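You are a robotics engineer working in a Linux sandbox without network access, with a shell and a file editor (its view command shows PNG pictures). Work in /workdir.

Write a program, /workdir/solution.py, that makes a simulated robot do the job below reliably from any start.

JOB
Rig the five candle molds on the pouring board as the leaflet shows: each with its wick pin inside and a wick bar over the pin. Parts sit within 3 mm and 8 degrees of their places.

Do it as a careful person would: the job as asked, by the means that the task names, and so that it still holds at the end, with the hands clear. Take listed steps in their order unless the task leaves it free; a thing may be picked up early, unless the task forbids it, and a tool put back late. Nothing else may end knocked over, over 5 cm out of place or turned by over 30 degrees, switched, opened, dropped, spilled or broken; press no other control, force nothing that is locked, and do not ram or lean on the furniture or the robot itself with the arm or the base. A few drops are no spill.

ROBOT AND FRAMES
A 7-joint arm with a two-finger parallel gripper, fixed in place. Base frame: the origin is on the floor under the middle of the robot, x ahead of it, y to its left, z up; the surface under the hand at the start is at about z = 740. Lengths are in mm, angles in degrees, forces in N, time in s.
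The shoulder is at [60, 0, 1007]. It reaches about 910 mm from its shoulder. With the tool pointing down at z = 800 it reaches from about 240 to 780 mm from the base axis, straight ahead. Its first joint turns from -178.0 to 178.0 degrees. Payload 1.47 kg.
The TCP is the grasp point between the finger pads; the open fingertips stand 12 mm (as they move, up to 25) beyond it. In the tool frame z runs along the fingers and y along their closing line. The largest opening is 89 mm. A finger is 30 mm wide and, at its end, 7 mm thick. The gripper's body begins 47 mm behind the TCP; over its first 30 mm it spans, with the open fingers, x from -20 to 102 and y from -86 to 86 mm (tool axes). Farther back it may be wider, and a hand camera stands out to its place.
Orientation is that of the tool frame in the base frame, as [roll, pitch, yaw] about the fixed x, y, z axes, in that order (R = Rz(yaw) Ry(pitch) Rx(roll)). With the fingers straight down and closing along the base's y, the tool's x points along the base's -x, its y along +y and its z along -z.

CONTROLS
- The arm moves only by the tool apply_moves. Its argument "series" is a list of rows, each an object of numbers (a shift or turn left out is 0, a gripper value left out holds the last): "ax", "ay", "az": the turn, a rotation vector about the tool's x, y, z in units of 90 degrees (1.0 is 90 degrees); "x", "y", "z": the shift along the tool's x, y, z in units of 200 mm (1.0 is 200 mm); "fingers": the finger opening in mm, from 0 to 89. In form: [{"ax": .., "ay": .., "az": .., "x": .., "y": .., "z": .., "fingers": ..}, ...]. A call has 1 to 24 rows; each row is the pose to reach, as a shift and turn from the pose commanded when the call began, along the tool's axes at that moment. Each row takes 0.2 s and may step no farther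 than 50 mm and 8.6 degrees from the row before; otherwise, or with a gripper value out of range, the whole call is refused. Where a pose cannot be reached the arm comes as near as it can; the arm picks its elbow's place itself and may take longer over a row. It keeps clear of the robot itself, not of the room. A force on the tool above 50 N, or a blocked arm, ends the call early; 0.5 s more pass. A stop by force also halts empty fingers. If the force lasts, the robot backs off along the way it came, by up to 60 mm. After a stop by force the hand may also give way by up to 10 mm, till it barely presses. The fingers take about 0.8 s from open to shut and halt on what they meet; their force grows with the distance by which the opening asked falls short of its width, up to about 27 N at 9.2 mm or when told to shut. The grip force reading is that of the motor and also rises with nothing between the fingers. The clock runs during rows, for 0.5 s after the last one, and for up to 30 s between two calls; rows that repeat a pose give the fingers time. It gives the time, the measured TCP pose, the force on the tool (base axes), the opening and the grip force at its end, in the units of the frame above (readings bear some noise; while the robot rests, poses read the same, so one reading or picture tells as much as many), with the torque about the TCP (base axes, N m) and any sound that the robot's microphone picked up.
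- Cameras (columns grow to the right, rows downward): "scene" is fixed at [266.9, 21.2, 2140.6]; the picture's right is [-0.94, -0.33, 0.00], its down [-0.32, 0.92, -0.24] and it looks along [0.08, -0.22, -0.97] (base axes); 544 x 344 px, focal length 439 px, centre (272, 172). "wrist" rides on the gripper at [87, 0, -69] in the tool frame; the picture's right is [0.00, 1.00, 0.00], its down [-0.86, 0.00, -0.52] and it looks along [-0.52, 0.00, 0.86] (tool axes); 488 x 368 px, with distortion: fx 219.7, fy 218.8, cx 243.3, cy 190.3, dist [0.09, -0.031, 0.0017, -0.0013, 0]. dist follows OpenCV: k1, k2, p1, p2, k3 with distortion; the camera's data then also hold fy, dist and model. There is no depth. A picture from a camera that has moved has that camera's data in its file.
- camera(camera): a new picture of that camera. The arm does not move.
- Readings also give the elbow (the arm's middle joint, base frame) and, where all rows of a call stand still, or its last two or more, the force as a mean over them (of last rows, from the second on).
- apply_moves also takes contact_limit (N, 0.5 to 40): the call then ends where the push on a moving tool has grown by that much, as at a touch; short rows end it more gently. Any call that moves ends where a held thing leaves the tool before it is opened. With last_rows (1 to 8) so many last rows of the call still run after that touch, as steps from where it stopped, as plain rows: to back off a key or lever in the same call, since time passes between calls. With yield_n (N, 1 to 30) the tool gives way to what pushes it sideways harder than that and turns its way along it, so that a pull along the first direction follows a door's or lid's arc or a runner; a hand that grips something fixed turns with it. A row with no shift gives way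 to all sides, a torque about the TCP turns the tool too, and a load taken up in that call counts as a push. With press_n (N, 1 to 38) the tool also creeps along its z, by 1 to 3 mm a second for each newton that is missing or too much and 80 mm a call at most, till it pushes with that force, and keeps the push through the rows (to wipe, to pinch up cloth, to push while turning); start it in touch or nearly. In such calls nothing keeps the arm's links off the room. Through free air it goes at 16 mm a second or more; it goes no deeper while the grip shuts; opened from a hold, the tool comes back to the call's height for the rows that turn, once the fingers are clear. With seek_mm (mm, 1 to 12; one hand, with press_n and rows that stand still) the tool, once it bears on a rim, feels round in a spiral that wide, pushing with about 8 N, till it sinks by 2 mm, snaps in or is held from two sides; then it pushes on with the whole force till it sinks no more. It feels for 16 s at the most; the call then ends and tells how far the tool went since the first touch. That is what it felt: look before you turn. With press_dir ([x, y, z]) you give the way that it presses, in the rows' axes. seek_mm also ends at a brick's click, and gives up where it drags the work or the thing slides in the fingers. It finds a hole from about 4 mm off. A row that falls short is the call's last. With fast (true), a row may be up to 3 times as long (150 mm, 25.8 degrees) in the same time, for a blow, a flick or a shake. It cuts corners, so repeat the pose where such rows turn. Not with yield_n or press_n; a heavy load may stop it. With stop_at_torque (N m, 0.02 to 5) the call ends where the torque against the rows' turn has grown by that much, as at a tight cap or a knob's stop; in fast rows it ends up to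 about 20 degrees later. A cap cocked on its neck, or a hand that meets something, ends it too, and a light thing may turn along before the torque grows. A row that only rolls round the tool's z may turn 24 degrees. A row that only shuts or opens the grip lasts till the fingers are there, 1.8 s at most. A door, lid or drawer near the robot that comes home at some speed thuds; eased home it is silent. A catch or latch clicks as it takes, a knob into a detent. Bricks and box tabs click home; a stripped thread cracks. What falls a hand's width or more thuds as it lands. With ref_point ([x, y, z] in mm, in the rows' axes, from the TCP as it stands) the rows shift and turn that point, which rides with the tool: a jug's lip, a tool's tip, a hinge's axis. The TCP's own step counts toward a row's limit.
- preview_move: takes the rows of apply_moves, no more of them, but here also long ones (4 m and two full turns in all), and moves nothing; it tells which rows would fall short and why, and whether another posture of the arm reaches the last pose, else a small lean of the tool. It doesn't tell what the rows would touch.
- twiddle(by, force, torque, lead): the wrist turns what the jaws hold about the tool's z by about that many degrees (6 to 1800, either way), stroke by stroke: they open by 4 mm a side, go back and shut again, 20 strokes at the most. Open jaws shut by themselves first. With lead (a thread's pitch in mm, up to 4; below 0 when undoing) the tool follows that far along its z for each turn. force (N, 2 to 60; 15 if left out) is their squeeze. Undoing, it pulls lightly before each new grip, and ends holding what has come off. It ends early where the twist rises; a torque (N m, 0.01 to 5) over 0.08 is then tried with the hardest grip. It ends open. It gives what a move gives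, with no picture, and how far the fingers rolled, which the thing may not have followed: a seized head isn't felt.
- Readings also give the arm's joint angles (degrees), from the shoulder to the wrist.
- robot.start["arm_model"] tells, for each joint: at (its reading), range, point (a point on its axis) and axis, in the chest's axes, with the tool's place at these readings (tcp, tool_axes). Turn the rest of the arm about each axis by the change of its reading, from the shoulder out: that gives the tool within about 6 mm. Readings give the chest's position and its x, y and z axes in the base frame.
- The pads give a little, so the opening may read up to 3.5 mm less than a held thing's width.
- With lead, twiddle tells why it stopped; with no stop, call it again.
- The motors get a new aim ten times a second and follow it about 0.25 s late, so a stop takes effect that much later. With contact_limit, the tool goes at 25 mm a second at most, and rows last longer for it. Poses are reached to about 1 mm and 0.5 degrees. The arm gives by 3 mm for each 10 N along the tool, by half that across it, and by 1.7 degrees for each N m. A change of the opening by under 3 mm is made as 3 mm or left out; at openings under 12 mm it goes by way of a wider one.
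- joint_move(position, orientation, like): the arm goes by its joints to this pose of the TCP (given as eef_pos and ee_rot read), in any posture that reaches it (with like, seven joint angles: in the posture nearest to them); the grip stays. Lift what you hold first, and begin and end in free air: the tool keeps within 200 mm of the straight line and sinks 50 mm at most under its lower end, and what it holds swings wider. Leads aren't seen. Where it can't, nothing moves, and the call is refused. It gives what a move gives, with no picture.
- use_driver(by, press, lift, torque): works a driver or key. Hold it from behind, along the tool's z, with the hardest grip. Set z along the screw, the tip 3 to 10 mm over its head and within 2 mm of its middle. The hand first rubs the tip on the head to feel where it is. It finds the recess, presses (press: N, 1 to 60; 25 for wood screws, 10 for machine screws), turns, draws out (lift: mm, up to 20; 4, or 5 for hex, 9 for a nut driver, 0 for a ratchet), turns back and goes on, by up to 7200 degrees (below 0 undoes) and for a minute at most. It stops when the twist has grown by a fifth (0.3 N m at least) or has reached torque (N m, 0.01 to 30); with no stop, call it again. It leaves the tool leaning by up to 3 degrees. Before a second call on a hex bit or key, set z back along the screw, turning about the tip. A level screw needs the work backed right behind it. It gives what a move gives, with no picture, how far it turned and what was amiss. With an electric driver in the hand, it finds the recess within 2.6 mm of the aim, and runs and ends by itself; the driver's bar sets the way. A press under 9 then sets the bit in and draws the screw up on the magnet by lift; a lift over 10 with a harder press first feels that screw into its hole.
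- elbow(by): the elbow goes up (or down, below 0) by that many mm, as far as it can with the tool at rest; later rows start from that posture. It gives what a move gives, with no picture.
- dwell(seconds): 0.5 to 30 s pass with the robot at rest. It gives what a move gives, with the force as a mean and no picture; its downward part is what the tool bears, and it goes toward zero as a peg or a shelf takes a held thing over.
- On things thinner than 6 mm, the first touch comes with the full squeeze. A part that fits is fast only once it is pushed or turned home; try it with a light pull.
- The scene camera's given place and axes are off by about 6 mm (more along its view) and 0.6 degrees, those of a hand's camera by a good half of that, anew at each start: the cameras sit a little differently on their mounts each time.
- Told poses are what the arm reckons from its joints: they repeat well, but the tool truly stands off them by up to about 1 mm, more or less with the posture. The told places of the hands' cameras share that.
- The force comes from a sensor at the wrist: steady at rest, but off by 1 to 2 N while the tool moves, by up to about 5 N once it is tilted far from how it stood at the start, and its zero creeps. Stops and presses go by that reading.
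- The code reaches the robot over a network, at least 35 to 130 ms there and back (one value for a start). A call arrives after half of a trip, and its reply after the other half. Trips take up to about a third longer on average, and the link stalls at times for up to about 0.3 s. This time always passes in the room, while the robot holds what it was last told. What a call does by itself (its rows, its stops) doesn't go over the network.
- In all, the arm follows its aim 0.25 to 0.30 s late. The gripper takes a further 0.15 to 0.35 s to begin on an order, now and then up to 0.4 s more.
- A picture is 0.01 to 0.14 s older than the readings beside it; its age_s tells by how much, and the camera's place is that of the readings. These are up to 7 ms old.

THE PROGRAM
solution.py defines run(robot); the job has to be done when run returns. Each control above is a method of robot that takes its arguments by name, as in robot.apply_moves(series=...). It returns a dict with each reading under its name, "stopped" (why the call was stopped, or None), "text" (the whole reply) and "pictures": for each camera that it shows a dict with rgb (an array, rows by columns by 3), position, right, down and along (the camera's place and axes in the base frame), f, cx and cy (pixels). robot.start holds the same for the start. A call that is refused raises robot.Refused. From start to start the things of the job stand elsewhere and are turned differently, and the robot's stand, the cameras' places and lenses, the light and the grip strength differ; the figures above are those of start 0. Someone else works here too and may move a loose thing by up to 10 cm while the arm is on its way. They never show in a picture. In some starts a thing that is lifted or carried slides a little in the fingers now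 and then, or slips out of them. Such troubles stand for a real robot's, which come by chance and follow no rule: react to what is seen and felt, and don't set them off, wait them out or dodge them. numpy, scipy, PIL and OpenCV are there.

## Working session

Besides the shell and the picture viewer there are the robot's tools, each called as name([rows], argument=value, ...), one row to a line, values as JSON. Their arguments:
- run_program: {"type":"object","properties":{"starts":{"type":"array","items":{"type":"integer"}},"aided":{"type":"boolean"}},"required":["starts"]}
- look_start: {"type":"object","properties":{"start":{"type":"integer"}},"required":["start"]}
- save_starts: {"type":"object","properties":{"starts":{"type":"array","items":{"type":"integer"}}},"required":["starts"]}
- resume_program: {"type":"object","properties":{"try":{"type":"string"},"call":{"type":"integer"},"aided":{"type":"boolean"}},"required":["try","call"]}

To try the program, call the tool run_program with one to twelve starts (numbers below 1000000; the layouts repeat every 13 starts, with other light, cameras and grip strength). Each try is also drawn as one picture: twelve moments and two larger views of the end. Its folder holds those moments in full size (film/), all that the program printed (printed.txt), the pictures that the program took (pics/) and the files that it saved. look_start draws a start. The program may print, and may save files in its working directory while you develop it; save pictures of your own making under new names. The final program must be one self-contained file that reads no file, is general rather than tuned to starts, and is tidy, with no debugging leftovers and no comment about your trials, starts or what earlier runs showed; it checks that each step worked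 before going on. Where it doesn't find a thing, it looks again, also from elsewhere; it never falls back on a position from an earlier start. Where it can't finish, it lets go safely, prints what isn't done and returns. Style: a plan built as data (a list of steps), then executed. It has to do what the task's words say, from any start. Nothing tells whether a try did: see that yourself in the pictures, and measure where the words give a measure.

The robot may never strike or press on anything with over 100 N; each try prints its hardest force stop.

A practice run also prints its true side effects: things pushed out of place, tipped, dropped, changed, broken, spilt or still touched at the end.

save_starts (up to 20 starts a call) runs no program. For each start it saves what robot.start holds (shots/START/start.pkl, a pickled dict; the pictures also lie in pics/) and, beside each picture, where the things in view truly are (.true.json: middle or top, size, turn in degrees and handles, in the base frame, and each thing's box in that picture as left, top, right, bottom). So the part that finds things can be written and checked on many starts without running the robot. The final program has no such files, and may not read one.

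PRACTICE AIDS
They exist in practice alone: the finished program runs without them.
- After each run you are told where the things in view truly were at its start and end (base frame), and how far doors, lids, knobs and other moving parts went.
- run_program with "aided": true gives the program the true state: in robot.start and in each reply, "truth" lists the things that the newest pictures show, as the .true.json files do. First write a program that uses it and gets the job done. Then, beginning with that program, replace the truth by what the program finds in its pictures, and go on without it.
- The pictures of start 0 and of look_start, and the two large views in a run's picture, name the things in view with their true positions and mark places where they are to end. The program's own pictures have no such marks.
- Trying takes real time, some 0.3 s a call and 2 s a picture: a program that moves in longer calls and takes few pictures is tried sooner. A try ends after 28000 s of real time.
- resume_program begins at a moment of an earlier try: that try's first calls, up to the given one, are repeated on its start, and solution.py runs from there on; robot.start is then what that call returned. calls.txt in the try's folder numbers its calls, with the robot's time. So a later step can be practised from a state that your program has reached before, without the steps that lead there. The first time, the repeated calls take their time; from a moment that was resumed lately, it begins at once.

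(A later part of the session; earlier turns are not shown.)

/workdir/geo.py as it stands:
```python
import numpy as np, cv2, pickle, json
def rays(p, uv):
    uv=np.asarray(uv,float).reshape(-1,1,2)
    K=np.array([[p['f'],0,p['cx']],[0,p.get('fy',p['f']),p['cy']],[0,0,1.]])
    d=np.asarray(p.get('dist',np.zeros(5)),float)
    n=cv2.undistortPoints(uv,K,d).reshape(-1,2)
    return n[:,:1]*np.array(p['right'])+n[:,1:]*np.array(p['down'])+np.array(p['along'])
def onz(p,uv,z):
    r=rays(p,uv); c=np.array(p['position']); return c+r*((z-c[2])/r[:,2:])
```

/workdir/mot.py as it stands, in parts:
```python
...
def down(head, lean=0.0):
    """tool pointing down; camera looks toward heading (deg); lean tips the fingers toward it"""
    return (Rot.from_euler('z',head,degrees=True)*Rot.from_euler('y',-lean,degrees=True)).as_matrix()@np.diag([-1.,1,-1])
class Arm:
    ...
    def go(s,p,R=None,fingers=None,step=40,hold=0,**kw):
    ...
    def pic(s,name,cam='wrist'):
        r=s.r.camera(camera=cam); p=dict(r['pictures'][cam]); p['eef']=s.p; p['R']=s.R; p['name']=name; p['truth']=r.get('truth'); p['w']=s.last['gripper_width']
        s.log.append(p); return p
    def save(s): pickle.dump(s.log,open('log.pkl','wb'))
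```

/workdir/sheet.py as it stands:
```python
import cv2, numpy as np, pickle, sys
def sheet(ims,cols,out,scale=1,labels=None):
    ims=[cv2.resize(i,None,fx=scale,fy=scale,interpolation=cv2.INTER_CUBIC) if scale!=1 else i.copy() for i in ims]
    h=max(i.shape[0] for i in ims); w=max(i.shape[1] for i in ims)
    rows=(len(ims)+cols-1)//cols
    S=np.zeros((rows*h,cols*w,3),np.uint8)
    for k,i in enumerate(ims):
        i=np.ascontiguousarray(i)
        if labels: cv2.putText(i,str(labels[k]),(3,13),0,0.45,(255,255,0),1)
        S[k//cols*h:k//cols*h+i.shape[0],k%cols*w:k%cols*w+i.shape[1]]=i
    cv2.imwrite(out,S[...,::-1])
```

View /workdir/v/a.png

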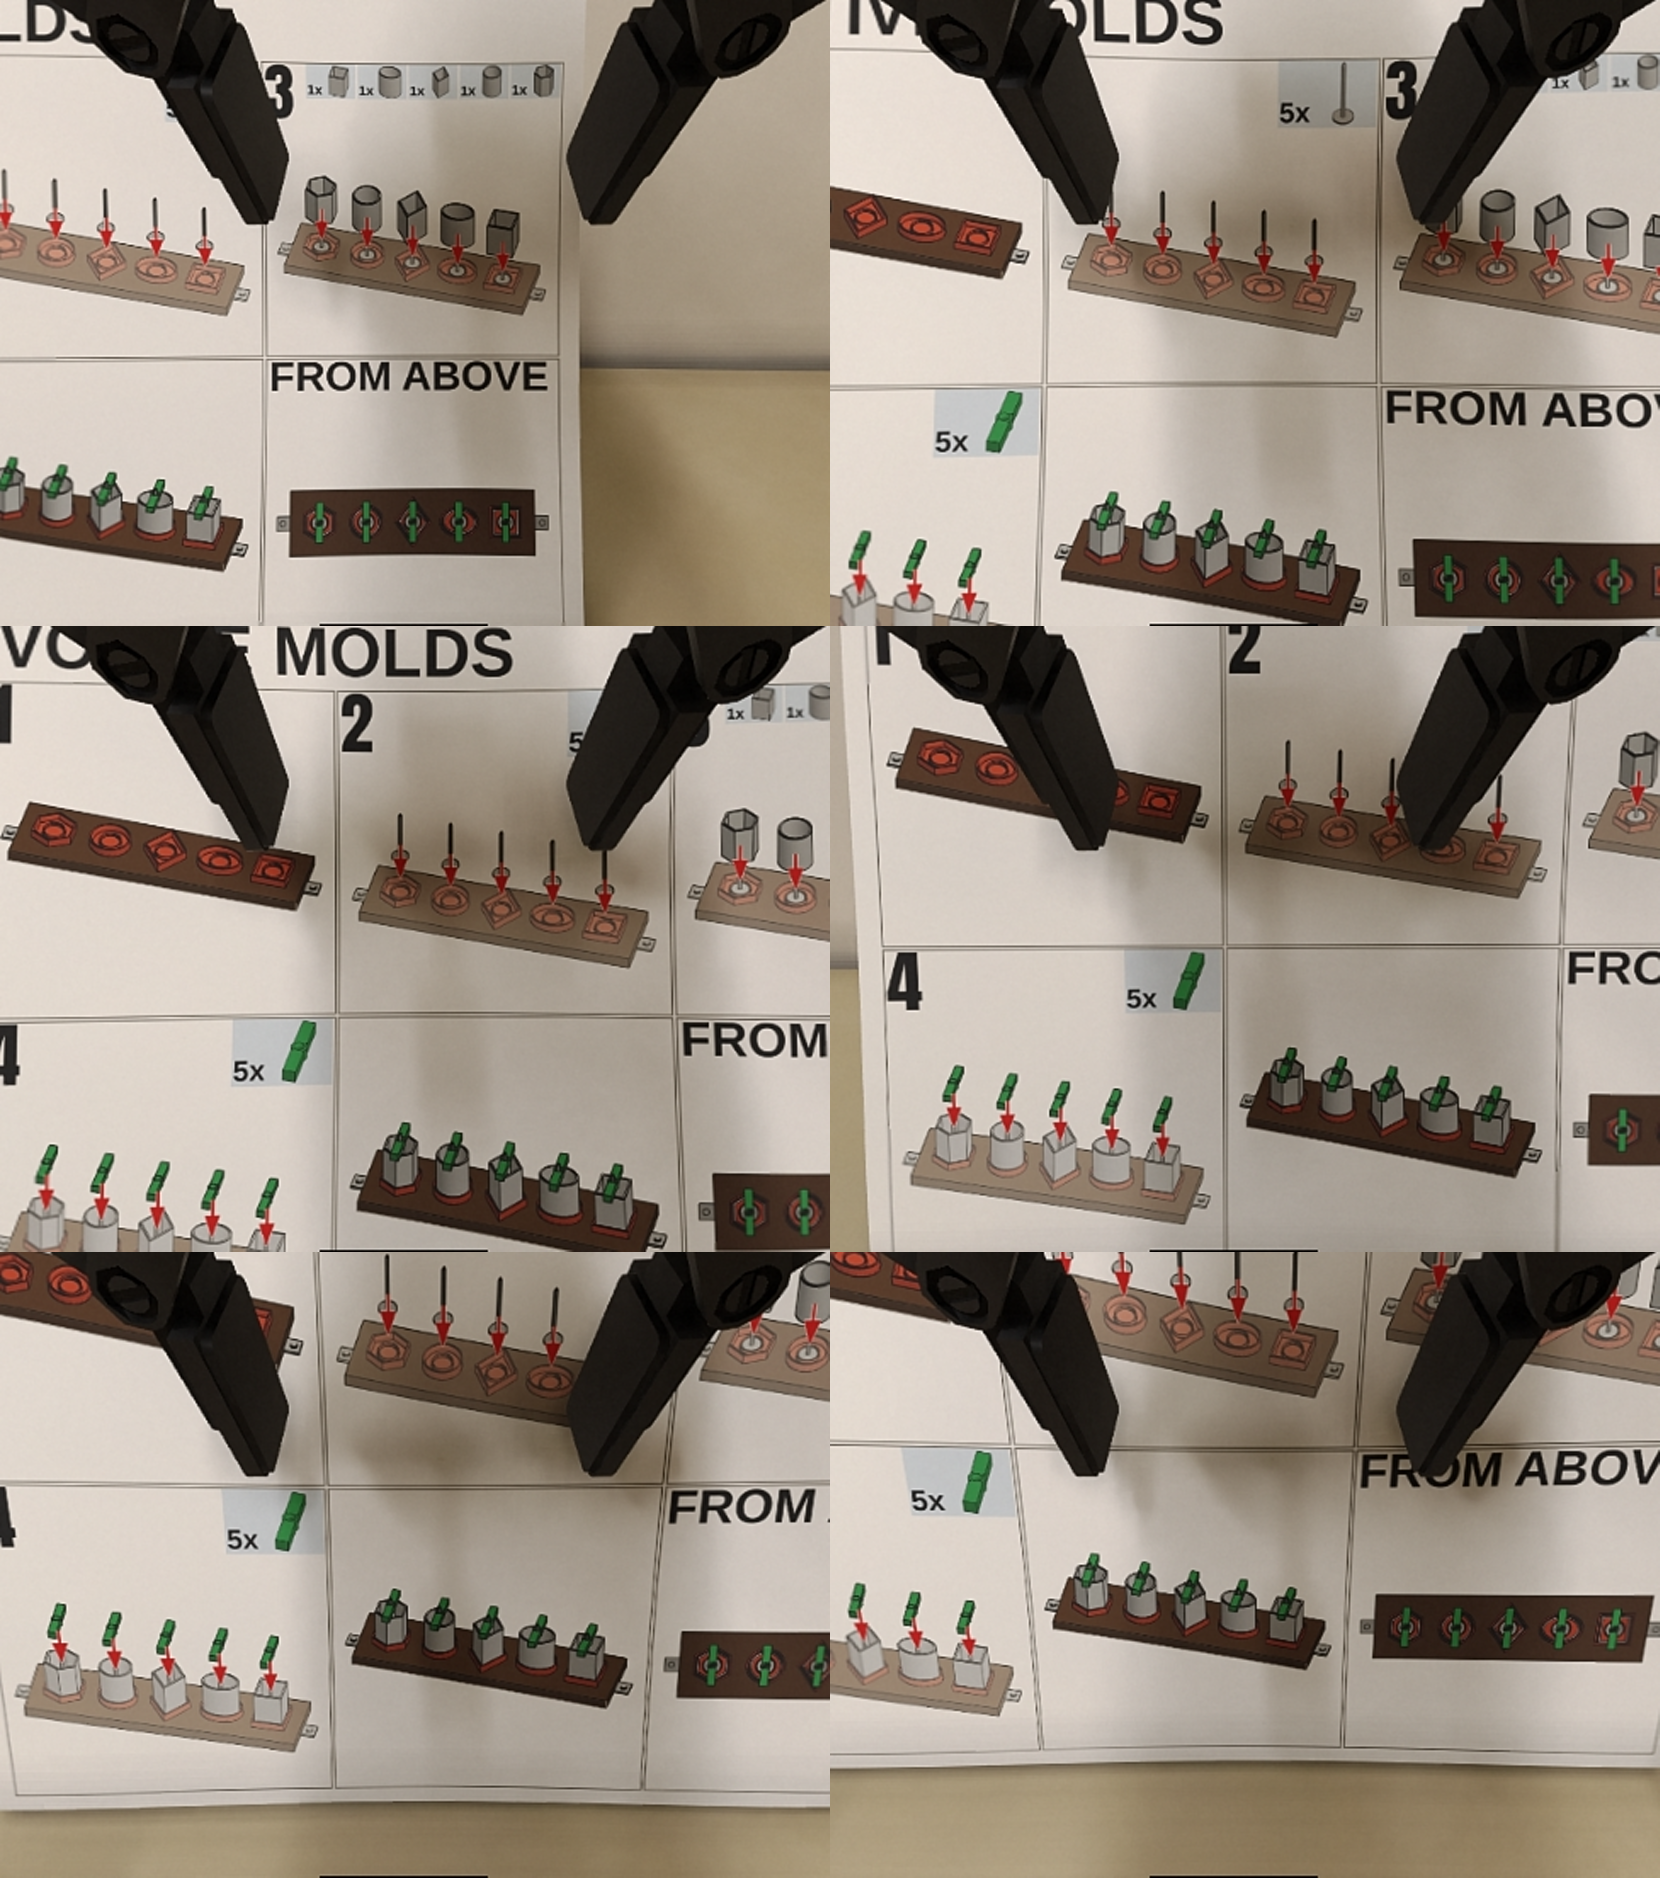

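View /workdir/v/b.png

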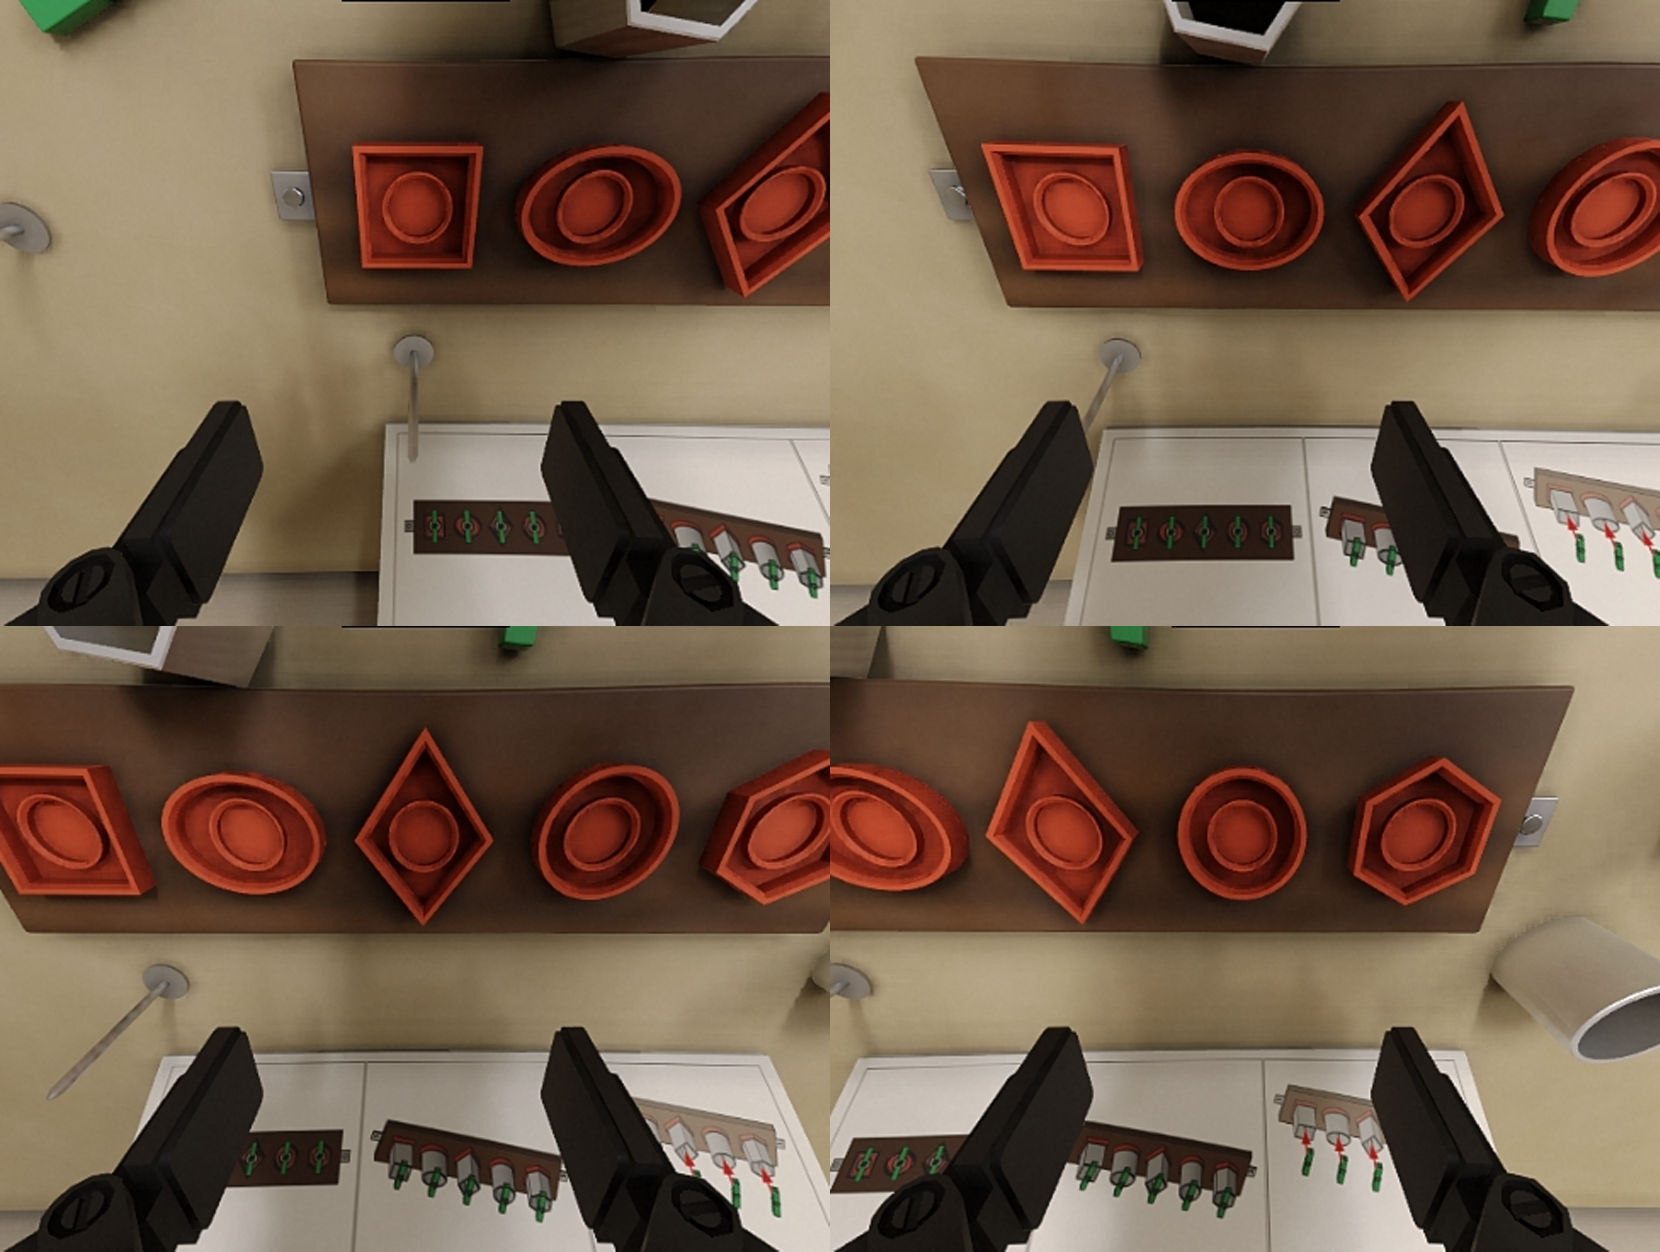

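```bash
cd /workdir; python3 -c "
from geo import *
for i in range(13):
    s=pickle.load(open(f'shots/{i}/start.pkl','rb')); p=s['pictures']['scene']
    t=json.load(open(f'shots/{i}/pics/000_scene.true.json'))['things']
    print(i,s['joint angles'],s['chest position'],s['arm_model']['point'][0],[ (x['name'].replace('wick ','').replace(' mold','')[:3],int(np.hypot(x['centre'][0]-60,x['centre'][1]))) for x in t if np.hypot(x['centre'][0]-60,x['centre'][1])>690 or np.hypot(x['centre'][0]-60,x['centre'][1])<330])
"
(cat mot.py; cat <<'E'
def run(robot):
    a=Arm(robot)
    a.go([450,-150,1200],down(180))
    a.go([480,-230,1450],down(180,-90))
    print(a.last['text'])
    base=a.R.copy()
    for roll in (0,90,-90):
        R=base@Rot.from_euler('z',roll,degrees=True).as_matrix()
        for w in (89,60,30,5):
            a.go([480,-230,1480],R,fingers=w,hold=6); a.pic(f'g{roll}_{w}','scene')
            if roll==0: a.pic(f'w{w}')
        print(a.last['text'])
    a.save()
E
) > solution.py
```

```text
0 [-56.5, -10.1, -1.7, 122.8, -0.2, 67.3, 122.1] [-0.2, -0.0, 1007.2] [60.0, 0.0, 0.0] [('pin', 731), ('pin', 723), ('ova', 720), ('squ', 296)]
1 [-88.7, -17.5, -0.5, 131.1, -0.2, 66.5, 90.9] [-0.2, 0.1, 1006.8] [60.0, 0.0, 0.0] [('pin', 758), ('rou', 721), ('ova', 698), ('bar', 695), ('bar', 834)]
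2 [-83.3, -6.9, 0.0, 119.9, 0.0, 67.0, 96.5] [-0.1, -0.1, 1007.0] [60.0, 0.0, 0.0] [('pin', 747), ('hex', 692), ('rou', 785), ('squ', 721), ('bar', 707), ('bar', 304)]
3 [78.8, -42.0, -55.6, 112.4, -33.6, 93.9, -151.0] [-0.2, -0.0, 1006.9] [60.0, 0.0, 0.0] [('pin', 722), ('rou', 771), ('bar', 694)]
4 [-32.9, -11.9, -10.3, 109.8, -2.1, 81.9, 137.4] [-0.1, 0.0, 1006.9] [60.0, 0.0, 0.0] [('pin', 858), ('pin', 696), ('rou', 793), ('ova', 702), ('bar', 727)]
5 [-84.5, -18.0, -0.2, 121.8, -0.1, 76.3, 95.2] [0.1, 0.1, 1007.0] [60.0, 0.0, 0.0] [('pin', 844), ('pin', 726), ('hex', 703), ('squ', 320), ('bar', 701)]
6 [-101.9, -42.7, 59.9, 114.2, 35.9, 90.5, 130.3] [-0.2, -0.1, 1007.1] [60.0, 0.0, 0.0] [('pin', 693), ('dia', 725), ('ova', 713), ('bar', 700)]
7 [-52.5, 2.7, -1.4, 100.9, 0.0, 76.4, 126.0] [-0.0, -0.1, 1007.0] [60.0, 0.0, 0.0] [('pin', 699), ('pin', 768), ('hex', 706), ('rou', 824), ('bar', 701), ('lea', 852)]
8 [-73.1, 2.6, 36.9, 111.3, -1.8, 66.6, 144.5] [-0.0, 0.1, 1007.1] [60.0, 0.0, 0.0] [('pin', 748), ('hex', 710), ('bar', 703), ('bar', 813)]
9 [-66.4, -0.3, -0.9, 103.1, 0.0, 77.2, 112.7] [0.1, -0.1, 1007.0] [60.0, 0.0, 0.0] [('pin', 768), ('pin', 693), ('hex', 704), ('rou', 733), ('dia', 840)]
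10 [-25.7, 1.1, -5.4, 109.8, 0.1, 69.1, 148.8] [-0.0, -0.1, 1006.9] [60.0, 0.0, 0.0] [('pin', 756), ('ova', 768), ('bar', 730)]
11 [46.4, -13.7, 1.1, 127.2, 0.3, 66.6, -132.5] [0.1, -0.1, 1007.1] [60.0, 0.0, 0.0] [('pin', 719), ('pin', 789), ('squ', 729), ('bar', 701)]
12 [-74.1, -27.2, -0.6, 128.1, -0.3, 79.1, 105.3] [0.1, -0.0, 1007.0] [60.0, 0.0, 0.0] [('pin', 759), ('pin', 690), ('pin', 813), ('bar', 716), ('bar', 690)]
```

run_program(starts=[6])

```text
start 6: the program ran to its end; ended at 39 s after 30 calls; force stops 0; side effects: none; picture: runs/003_start6/film.png
truly, at the start (base frame, mm): wick pin middle [335.0, -637.0, 784.0], turned 60.0 degrees; wick pin middle [250.0, -616.0, 784.0], turned -43.0 degrees; wick pin middle [150.0, -457.0, 784.0], turned -59.0 degrees; wick pin middle [218.0, -564.0, 784.0], turned 126.0 degrees; wick pin middle [225.0, -464.0, 784.0], turned 21.0 degrees; hexagonal mold middle [517.0, -265.0, 772.0], turned -5.0 degrees; round mold middle [718.0, -70.0, 772.0], turned -87.0 degrees; diamond mold middle [744.0, -241.0, 772.0], turned 60.0 degrees; oval mold middle [649.0, -403.0, 772.0], turned 105.0 degrees; square mold middle [340.0, -421.0, 772.0], turned -63.0 degrees; wick bar middle [498.0, -173.0, 746.0], turned -166.0 degrees; wick bar middle [360.0, -239.0, 746.0], turned -135.0 degrees; wick bar middle [545.0, -505.0, 746.0], turned -123.0 degrees; wick bar middle [314.0, -325.0, 746.0], turned -73.0 degrees; wick bar middle [395.0, -295.0, 746.0], turned -13.0 degrees
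truly, at the end (base frame, mm): wick pin middle [335.0, -637.0, 784.0], turned 60.0 degrees; wick pin middle [250.0, -616.0, 784.0], turned -43.0 degrees; wick pin middle [150.0, -457.0, 784.0], turned -59.0 degrees; wick pin middle [218.0, -564.0, 784.0], turned 126.0 degrees; wick pin middle [225.0, -464.0, 784.0], turned 21.0 degrees; round mold middle [718.0, -70.0, 772.0], turned -87.0 degrees; oval mold middle [649.0, -403.0, 772.0], turned 105.0 degrees; square mold middle [340.0, -421.0, 772.0], turned -63.0 degrees; wick bar middle [545.0, -505.0, 746.0], turned -123.0 degrees
time: 8.2
eef_pos: [479.0, -230.6, 1450.6]
ee_rot: [19.5, -89.9, 160.4]
ft_force: [-0.6, -1.0, 0.5]
torque: [0.08, 0.05, 0.13]
gripper_width: 88.7
grasp_force: 0.0
joint angles: [-59.3, -28.3, 9.7, 106.8, 85.7, 50.6, -75.8]
elbow: [20.0, 85.0, 1290.0]
joints allow a turn about the tool's z of: [250.0, -100.0]
chest position: [-0.2, -0.1, 1007.1]
chest axes: [[1.0, 0.0, 0.0], [0.0, 1.0, 0.0], [0.0, 0.0, 1.0]]
time: 16.9
eef_pos: [479.6, -229.8, 1480.7]
ee_rot: [22.4, -89.9, 157.3]
ft_force: [-0.8, -0.7, 0.5]
mean force: [-0.64, -0.69, 0.42]
torque: [0.08, 0.06, 0.09]
gripper_width: 5.9
grasp_force: 0.0
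joint angles: [-59.7, -26.1, 10.0, 100.9, 82.3, 50.8, -71.0]
elbow: [26.1, 76.1, 1293.0]
joints allow a turn about the tool's z of: [240.0, -100.0]
chest position: [-0.2, -0.1, 1007.1]
chest axes: [[1.0, 0.0, 0.0], [0.0, 1.0, 0.0], [0.0, 0.0, 1.0]]
time: 27.3
eef_pos: [479.9, -229.5, 1480.4]
ee_rot: [-90.0, -0.2, -90.4]
ft_force: [-0.5, -1.2, -0.1]
mean force: [-0.37, -1.27, -0.1]
torque: [0.09, -0.02, 0.17]
gripper_width: 5.9
grasp_force: 0.1
joint angles: [-62.2, -26.3, 11.5, 100.8, 83.2, 51.7, 19.0]
elbow: [30.0, 78.9, 1291.8]
joints allow a turn about the tool's z of: [150.0, -190.0]
chest position: [-0.2, -0.1, 1007.1]
chest axes: [[1.0, 0.0, 0.0], [0.0, 1.0, 0.0], [0.0, 0.0, 1.0]]
time: 38.6
eef_pos: [479.6, -230.0, 1479.7]
ee_rot: [89.8, -0.1, 90.1]
ft_force: [-0.5, -1.1, 0.1]
mean force: [-0.56, -0.99, 0.17]
torque: [0.09, 0.0, 0.15]
gripper_width: 5.9
grasp_force: 0.0
joint angles: [-56.3, -25.8, 8.0, 101.0, 81.2, 49.8, -160.9]
elbow: [21.1, 70.9, 1293.1]
joints allow a turn about the tool's z of: [330.0, -10.0]
chest position: [-0.2, -0.1, 1007.1]
chest axes: [[1.0, 0.0, 0.0], [0.0, 1.0, 0.0], [0.0, 0.0, 1.0]]
```

```bash
cd /workdir; cat >> geo.py <<'E'
def proj(p,X):
    X=np.asarray(X,float).reshape(-1,3)-np.array(p['position'])
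    x=X@np.array(p['right']);y=X@np.array(p['down']);z=X@np.array(p['along'])
    x,y=x/z,y/z; k1,k2,p1,p2,k3=p.get('dist',np.zeros(5)); r2=x*x+y*y; k=1+k1*r2+k2*r2*r2+k3*r2**3
    return np.c_[p['f']*(x*k+2*p1*x*y+p2*(r2+2*x*x))+p['cx'],p.get('fy',p['f'])*(y*k+p1*(r2+2*y*y)+2*p2*x*y)+p['cy']]
E
python3 -c "
from sheet import *; from geo import *
L=pickle.load(open('runs/003_start6/log.pkl','rb'))
ims=[];lab=[]
for p in L:
    if p['name'] in ('g0_89','g0_60','g0_30','g0_5','g90_89','g-90_30'):
        ax=1 if p['name'].startswith('g0') else 0
        a=np.arange(-130,130,.5); z=np.arange(40,-240,-.5)
        A,Zz=np.meshgrid(a,z); T=np.zeros(A.shape+(3,)); T[...,ax]=A; T[...,2]=Zz
        uv=proj(p,T.reshape(-1,3)@p['R'].T+p['eef']).reshape(A.shape+(2,)).astype(np.float32)
        im=cv2.remap(p['rgb'],uv[...,0],uv[...,1],cv2.INTER_CUBIC)
        im=(255*(im/255.)**.6).astype(np.uint8)
        for k in range(-120,121,20):
            x=int((k+130)*2); im[:,x]=im[:,x]//2+np.array([0,60,120],np.uint8); cv2.putText(im,str(k),(x-12,555),0,.35,(0,0,255))
        for k in range(40,-240,-20):
            y=int((40-k)*2); im[y]=im[y]//2+np.array([0,60,120],np.uint8); cv2.putText(im,str(k),(0,y),0,.35,(0,0,255))
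        ims.append(im); lab.append(p['name'])
sheet(ims,3,'v/a.png',1,lab)
sheet([(255*(p['rgb']/255.)**.6).astype(np.uint8) for p in L if p['name'][0]=='w'],4,'v/b.png',.8)
"
```

```text
(no output)
```

View /workdir/v/a.png

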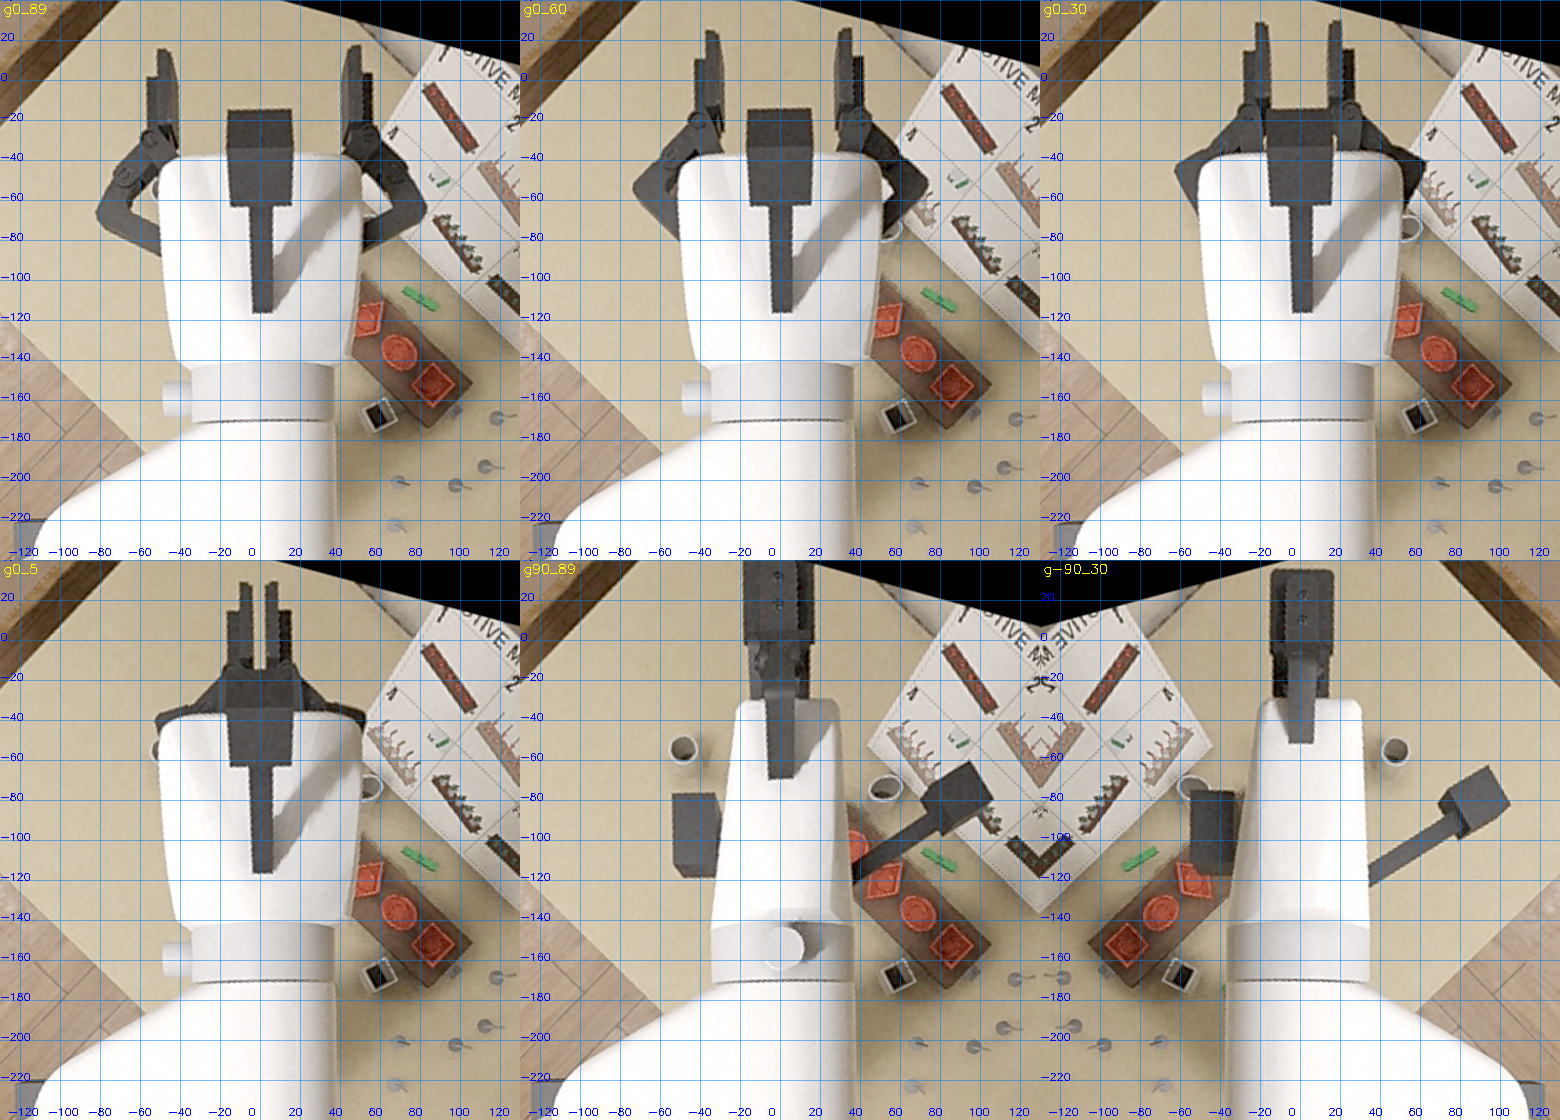

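View /workdir/v/b.png

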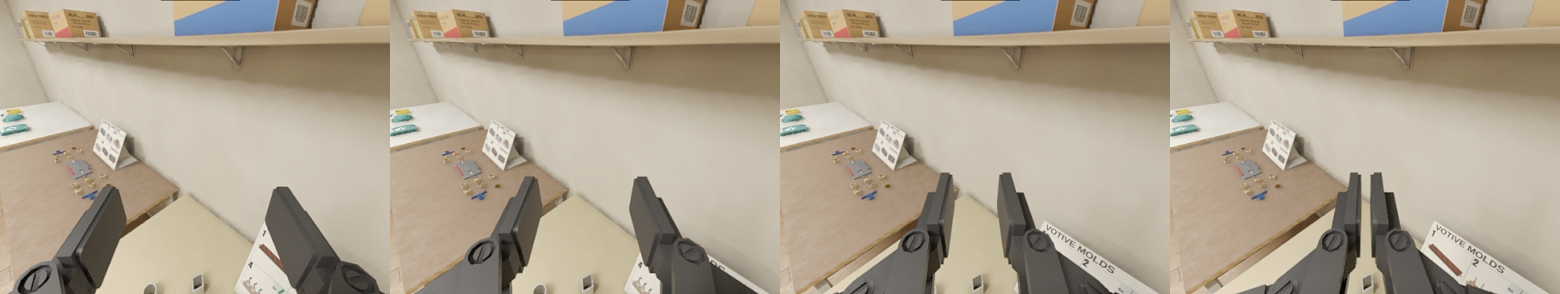

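```bash
cd /workdir; (cat mot.py; cat <<'E'
CAM=np.array([87.,0,-69])
def turn(a,head):
    cur=np.degrees(np.arctan2(-a.R[1,0],-a.R[0,0]))
    j=a.last['joint angles']; base=j[0]+180
    f=lambda h:(h-base+180)%360-180
    h0,h1=f(cur),f(head)
    if abs(h1-h0)>150: a.go(a.p,down(base+(h0+h1)/2))
def look(a,pt,dist,head,lean=0,ang=15,name=''):
    R=down(head,lean); d=R@np.array([-np.sin(np.radians(ang)),0,np.cos(np.radians(ang))])
    p=np.array(pt)-d*dist-R@CAM
    if a.p[2]<900: a.go([a.p[0],a.p[1],900])
    turn(a,head)
    a.go([p[0],p[1],max(p[2],900)],R)
    a.go(p,R,hold=2); a.pic(name)
    if 'out of reach' in a.last['text']: print(name,a.last['text'])
def run(robot):
    a=Arm(robot)
    b=np.array([458,-439,760.]); t=np.array([.7071,.7071,0])
    for h in (45,90,135,180,225): look(a,b,230,h,name=f'board{h}')
    for k in range(5):
        look(a,b+t*80*(k-2),170,135,name=f'seat{k}')
    look(a,b,200,135,-25,name='boardlean')
    look(a,b,200,45,25,ang=25,name='boardlean2')
    for h in (45,135,225): look(a,[302,-351,780],180,h,ang=30,name=f'pin{h}')
    for h in (50,140,230): look(a,[352,-249,750],150,h,ang=25,name=f'bar{h}')
    look(a,[352,-249,750],115,140,-20,ang=25,name='barclose')
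    for nm,pt in (('square',[328,-127]),('round',[591,-22]),('diamond',[672,-200]),('oval',[710,-311]),('hex',[352,-445])):
        r=np.degrees(np.arctan2(pt[1],pt[0]-60))
        for h in (r+180,r+100) if nm not in('oval',) else (r+180,):
            look(a,pt+[805],150,h,0 if nm!='oval' else -10,ang=15 if nm in('square','round','hex') else 5,name=f'{nm}{h:.0f}')
    a.save()
E
) > solution.py
```

```text
(no output)
```

run_program(starts=[0], aided=true)

```text
start 0: the program ran to its end; ended at 131 s after 107 calls; force stops 0; side effects: none; picture: runs/004_start0/film.png
truly, at the start (base frame, mm): wick pin middle [302.0, -351.0, 784.0], turned 156.0 degrees; wick pin middle [226.0, -712.0, 784.0], turned -151.0 degrees; wick pin middle [250.0, -446.0, 784.0], turned 103.0 degrees; wick pin middle [425.0, -625.0, 784.0], turned -65.0 degrees; wick pin middle [130.0, -446.0, 784.0], turned 8.0 degrees; hexagonal mold middle [352.0, -445.0, 772.0], turned -174.0 degrees; round mold middle [591.0, -22.0, 772.0], turned 112.0 degrees; diamond mold middle [672.0, -200.0, 772.0], turned -128.0 degrees; oval mold middle [710.0, -311.0, 772.0], turned -93.0 degrees; square mold middle [328.0, -127.0, 772.0], turned 90.0 degrees; wick bar middle [425.0, -341.0, 746.0], turned -51.0 degrees; wick bar middle [528.0, -181.0, 746.0], turned 123.0 degrees; wick bar middle [217.0, -580.0, 746.0], turned 69.0 degrees; wick bar middle [352.0, -249.0, 746.0], turned 140.0 degrees; wick bar middle [79.0, -501.0, 746.0], turned -11.0 degrees
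truly, at the end (base frame, mm): wick pin middle [302.0, -351.0, 784.0], turned 156.0 degrees; wick pin middle [226.0, -712.0, 784.0], turned -151.0 degrees; wick pin middle [250.0, -446.0, 784.0], turned 103.0 degrees; wick pin middle [425.0, -625.0, 784.0], turned -65.0 degrees; wick pin middle [130.0, -446.0, 784.0], turned 8.0 degrees; hexagonal mold middle [352.0, -445.0, 772.0], turned -174.0 degrees; round mold middle [591.0, -22.0, 772.0], turned 112.0 degrees; diamond mold middle [672.0, -200.0, 772.0], turned -128.0 degrees; oval mold middle [710.0, -311.0, 772.0], turned -93.0 degrees; square mold middle [328.0, -127.0, 772.0], turned 90.0 degrees; wick bar middle [425.0, -341.0, 746.0], turned -51.0 degrees; wick bar middle [528.0, -181.0, 746.0], turned 123.0 degrees; wick bar middle [217.0, -580.0, 746.0], turned 69.0 degrees; wick bar middle [352.0, -249.0, 746.0], turned 140.0 degrees; wick bar middle [79.0, -501.0, 746.0], turned -11.0 degrees; leaflet middle [670.0, -601.0, 873.0], turned -134.0 degrees
```

```bash
cd /workdir; python3 -c "
from sheet import *; from geo import *
L=pickle.load(open('runs/004_start0/log.pkl','rb'))
print([p['name'] for p in L])
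def crop(p,pt,r=50,s=4):
    u,v=proj(p,pt)[0]; 
    return cv2.resize(cv2.getRectSubPix(p['rgb'],(2*r,2*r),(float(u),float(v))),None,fx=s,fy=s,interpolation=cv2.INTER_CUBIC)
ims=[crop(p,[302,-351,790]) for p in L if p['name'][:3]=='pin']+[crop(p,[352,-249,746]) for p in L if p['name'][:3]=='bar']
P=dict(square=[328,-127],round=[591,-22],diamond=[672,-200],oval=[710,-311],hex=[352,-445])
for p in L:
    for k in P:
        if p['name'].startswith(k): ims.append(crop(p,P[k]+[795],67,3))
sheet(ims,4,'v/a.png')
"
```

```text
['board45', 'board90', 'board135', 'board180', 'board225', 'seat0', 'seat1', 'seat2', 'seat3', 'seat4', 'boardlean', 'boardlean2', 'pin45', 'pin135', 'pin225', 'bar50', 'bar140', 'bar230', 'barclose', 'square155', 'square75', 'round178', 'round98', 'diamond162', 'diamond82', 'oval154', 'hex123', 'hex43']
```

View /workdir/v/a.png

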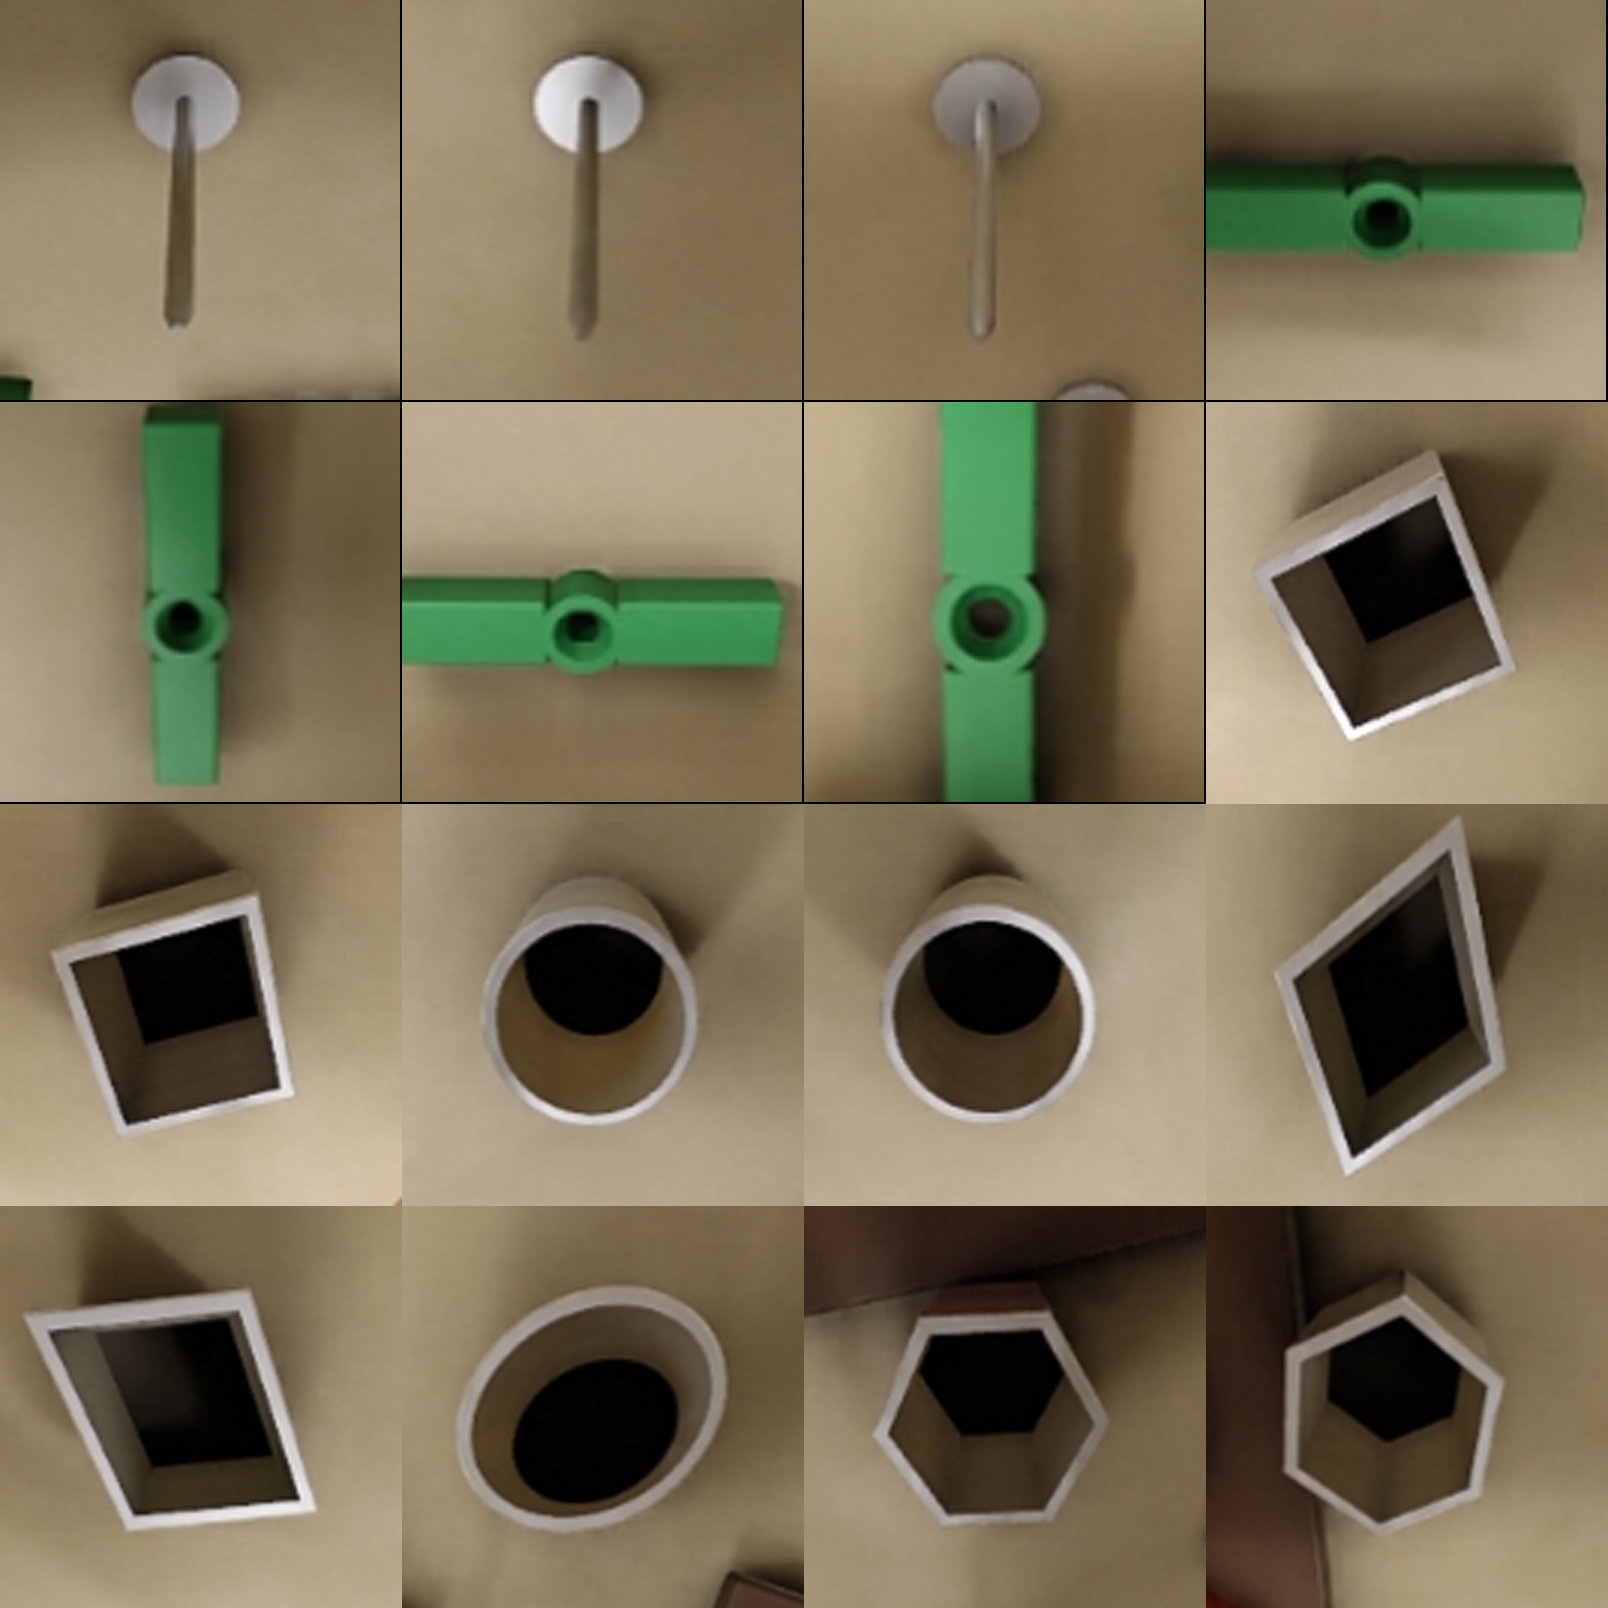

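```bash
cd /workdir; cat > m1.py <<'E'
from sheet import *; from geo import *
from scipy.optimize import least_squares
from scipy.ndimage import map_coordinates, gaussian_filter
from scipy.spatial.transform import Rotation as Rot
L=pickle.load(open('runs/004_start0/log.pkl','rb'))
def fix(p,c):
    A=np.c_[p['right'],p['down'],p['along']]; U,_,V=np.linalg.svd(A); A=U@V
    B=A@Rot.from_rotvec(np.radians(c[3:])).as_matrix()
    q=dict(p); q['position']=p['position']+A@c[:3]; q['right'],q['down'],q['along']=B.T; return q
def rect(p,c,yaw,z,w,h,s):
    X,Y=np.meshgrid(np.arange(-w,w,1/s),np.arange(h,-h,-1/s)); a=np.radians(yaw)
    P=np.stack([c[0]+X*np.cos(a)-Y*np.sin(a),c[1]+X*np.sin(a)+Y*np.cos(a),X*0+z],-1)
    uv=proj(p,P).reshape(X.shape+(2,)).astype(np.float32)
    return cv2.remap(p['rgb'],uv[...,0],uv[...,1],cv2.INTER_CUBIC)
if __name__=='__main__':
    for p in L[:3]: print(p['R'].T@(p['position']-p['eef']), p['R'].T@p['along'],p['R'].T@p['right'])
    ims=[rect(p,[458,-439],45,768,240,70,3) for p in (L[2],L[0],L[7],L[10])]
    sheet(ims,1,'v/a.png')
E
python3 m1.py
```

```text
[ 86.65586836  -0.17128241 -69.35986693] [-5.17370401e-01 -7.92187252e-04  8.55849888e-01] [-7.00724393e-05  9.99994481e-01  9.91154507e-04]
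[ 8.67587831e+01 -8.29045485e-02 -6.92035164e+01] [-5.17513689e-01  2.23558734e-04  8.55613366e-01] [-4.17001764e-04  1.00000984e+00 -4.53212945e-04]
[ 8.70448448e+01  2.97714011e-02 -6.93003183e+01] [-5.16187950e-01 -1.61333044e-04  8.56504655e-01] [7.07106781e-04 9.99994091e-01 6.90634998e-04]
```

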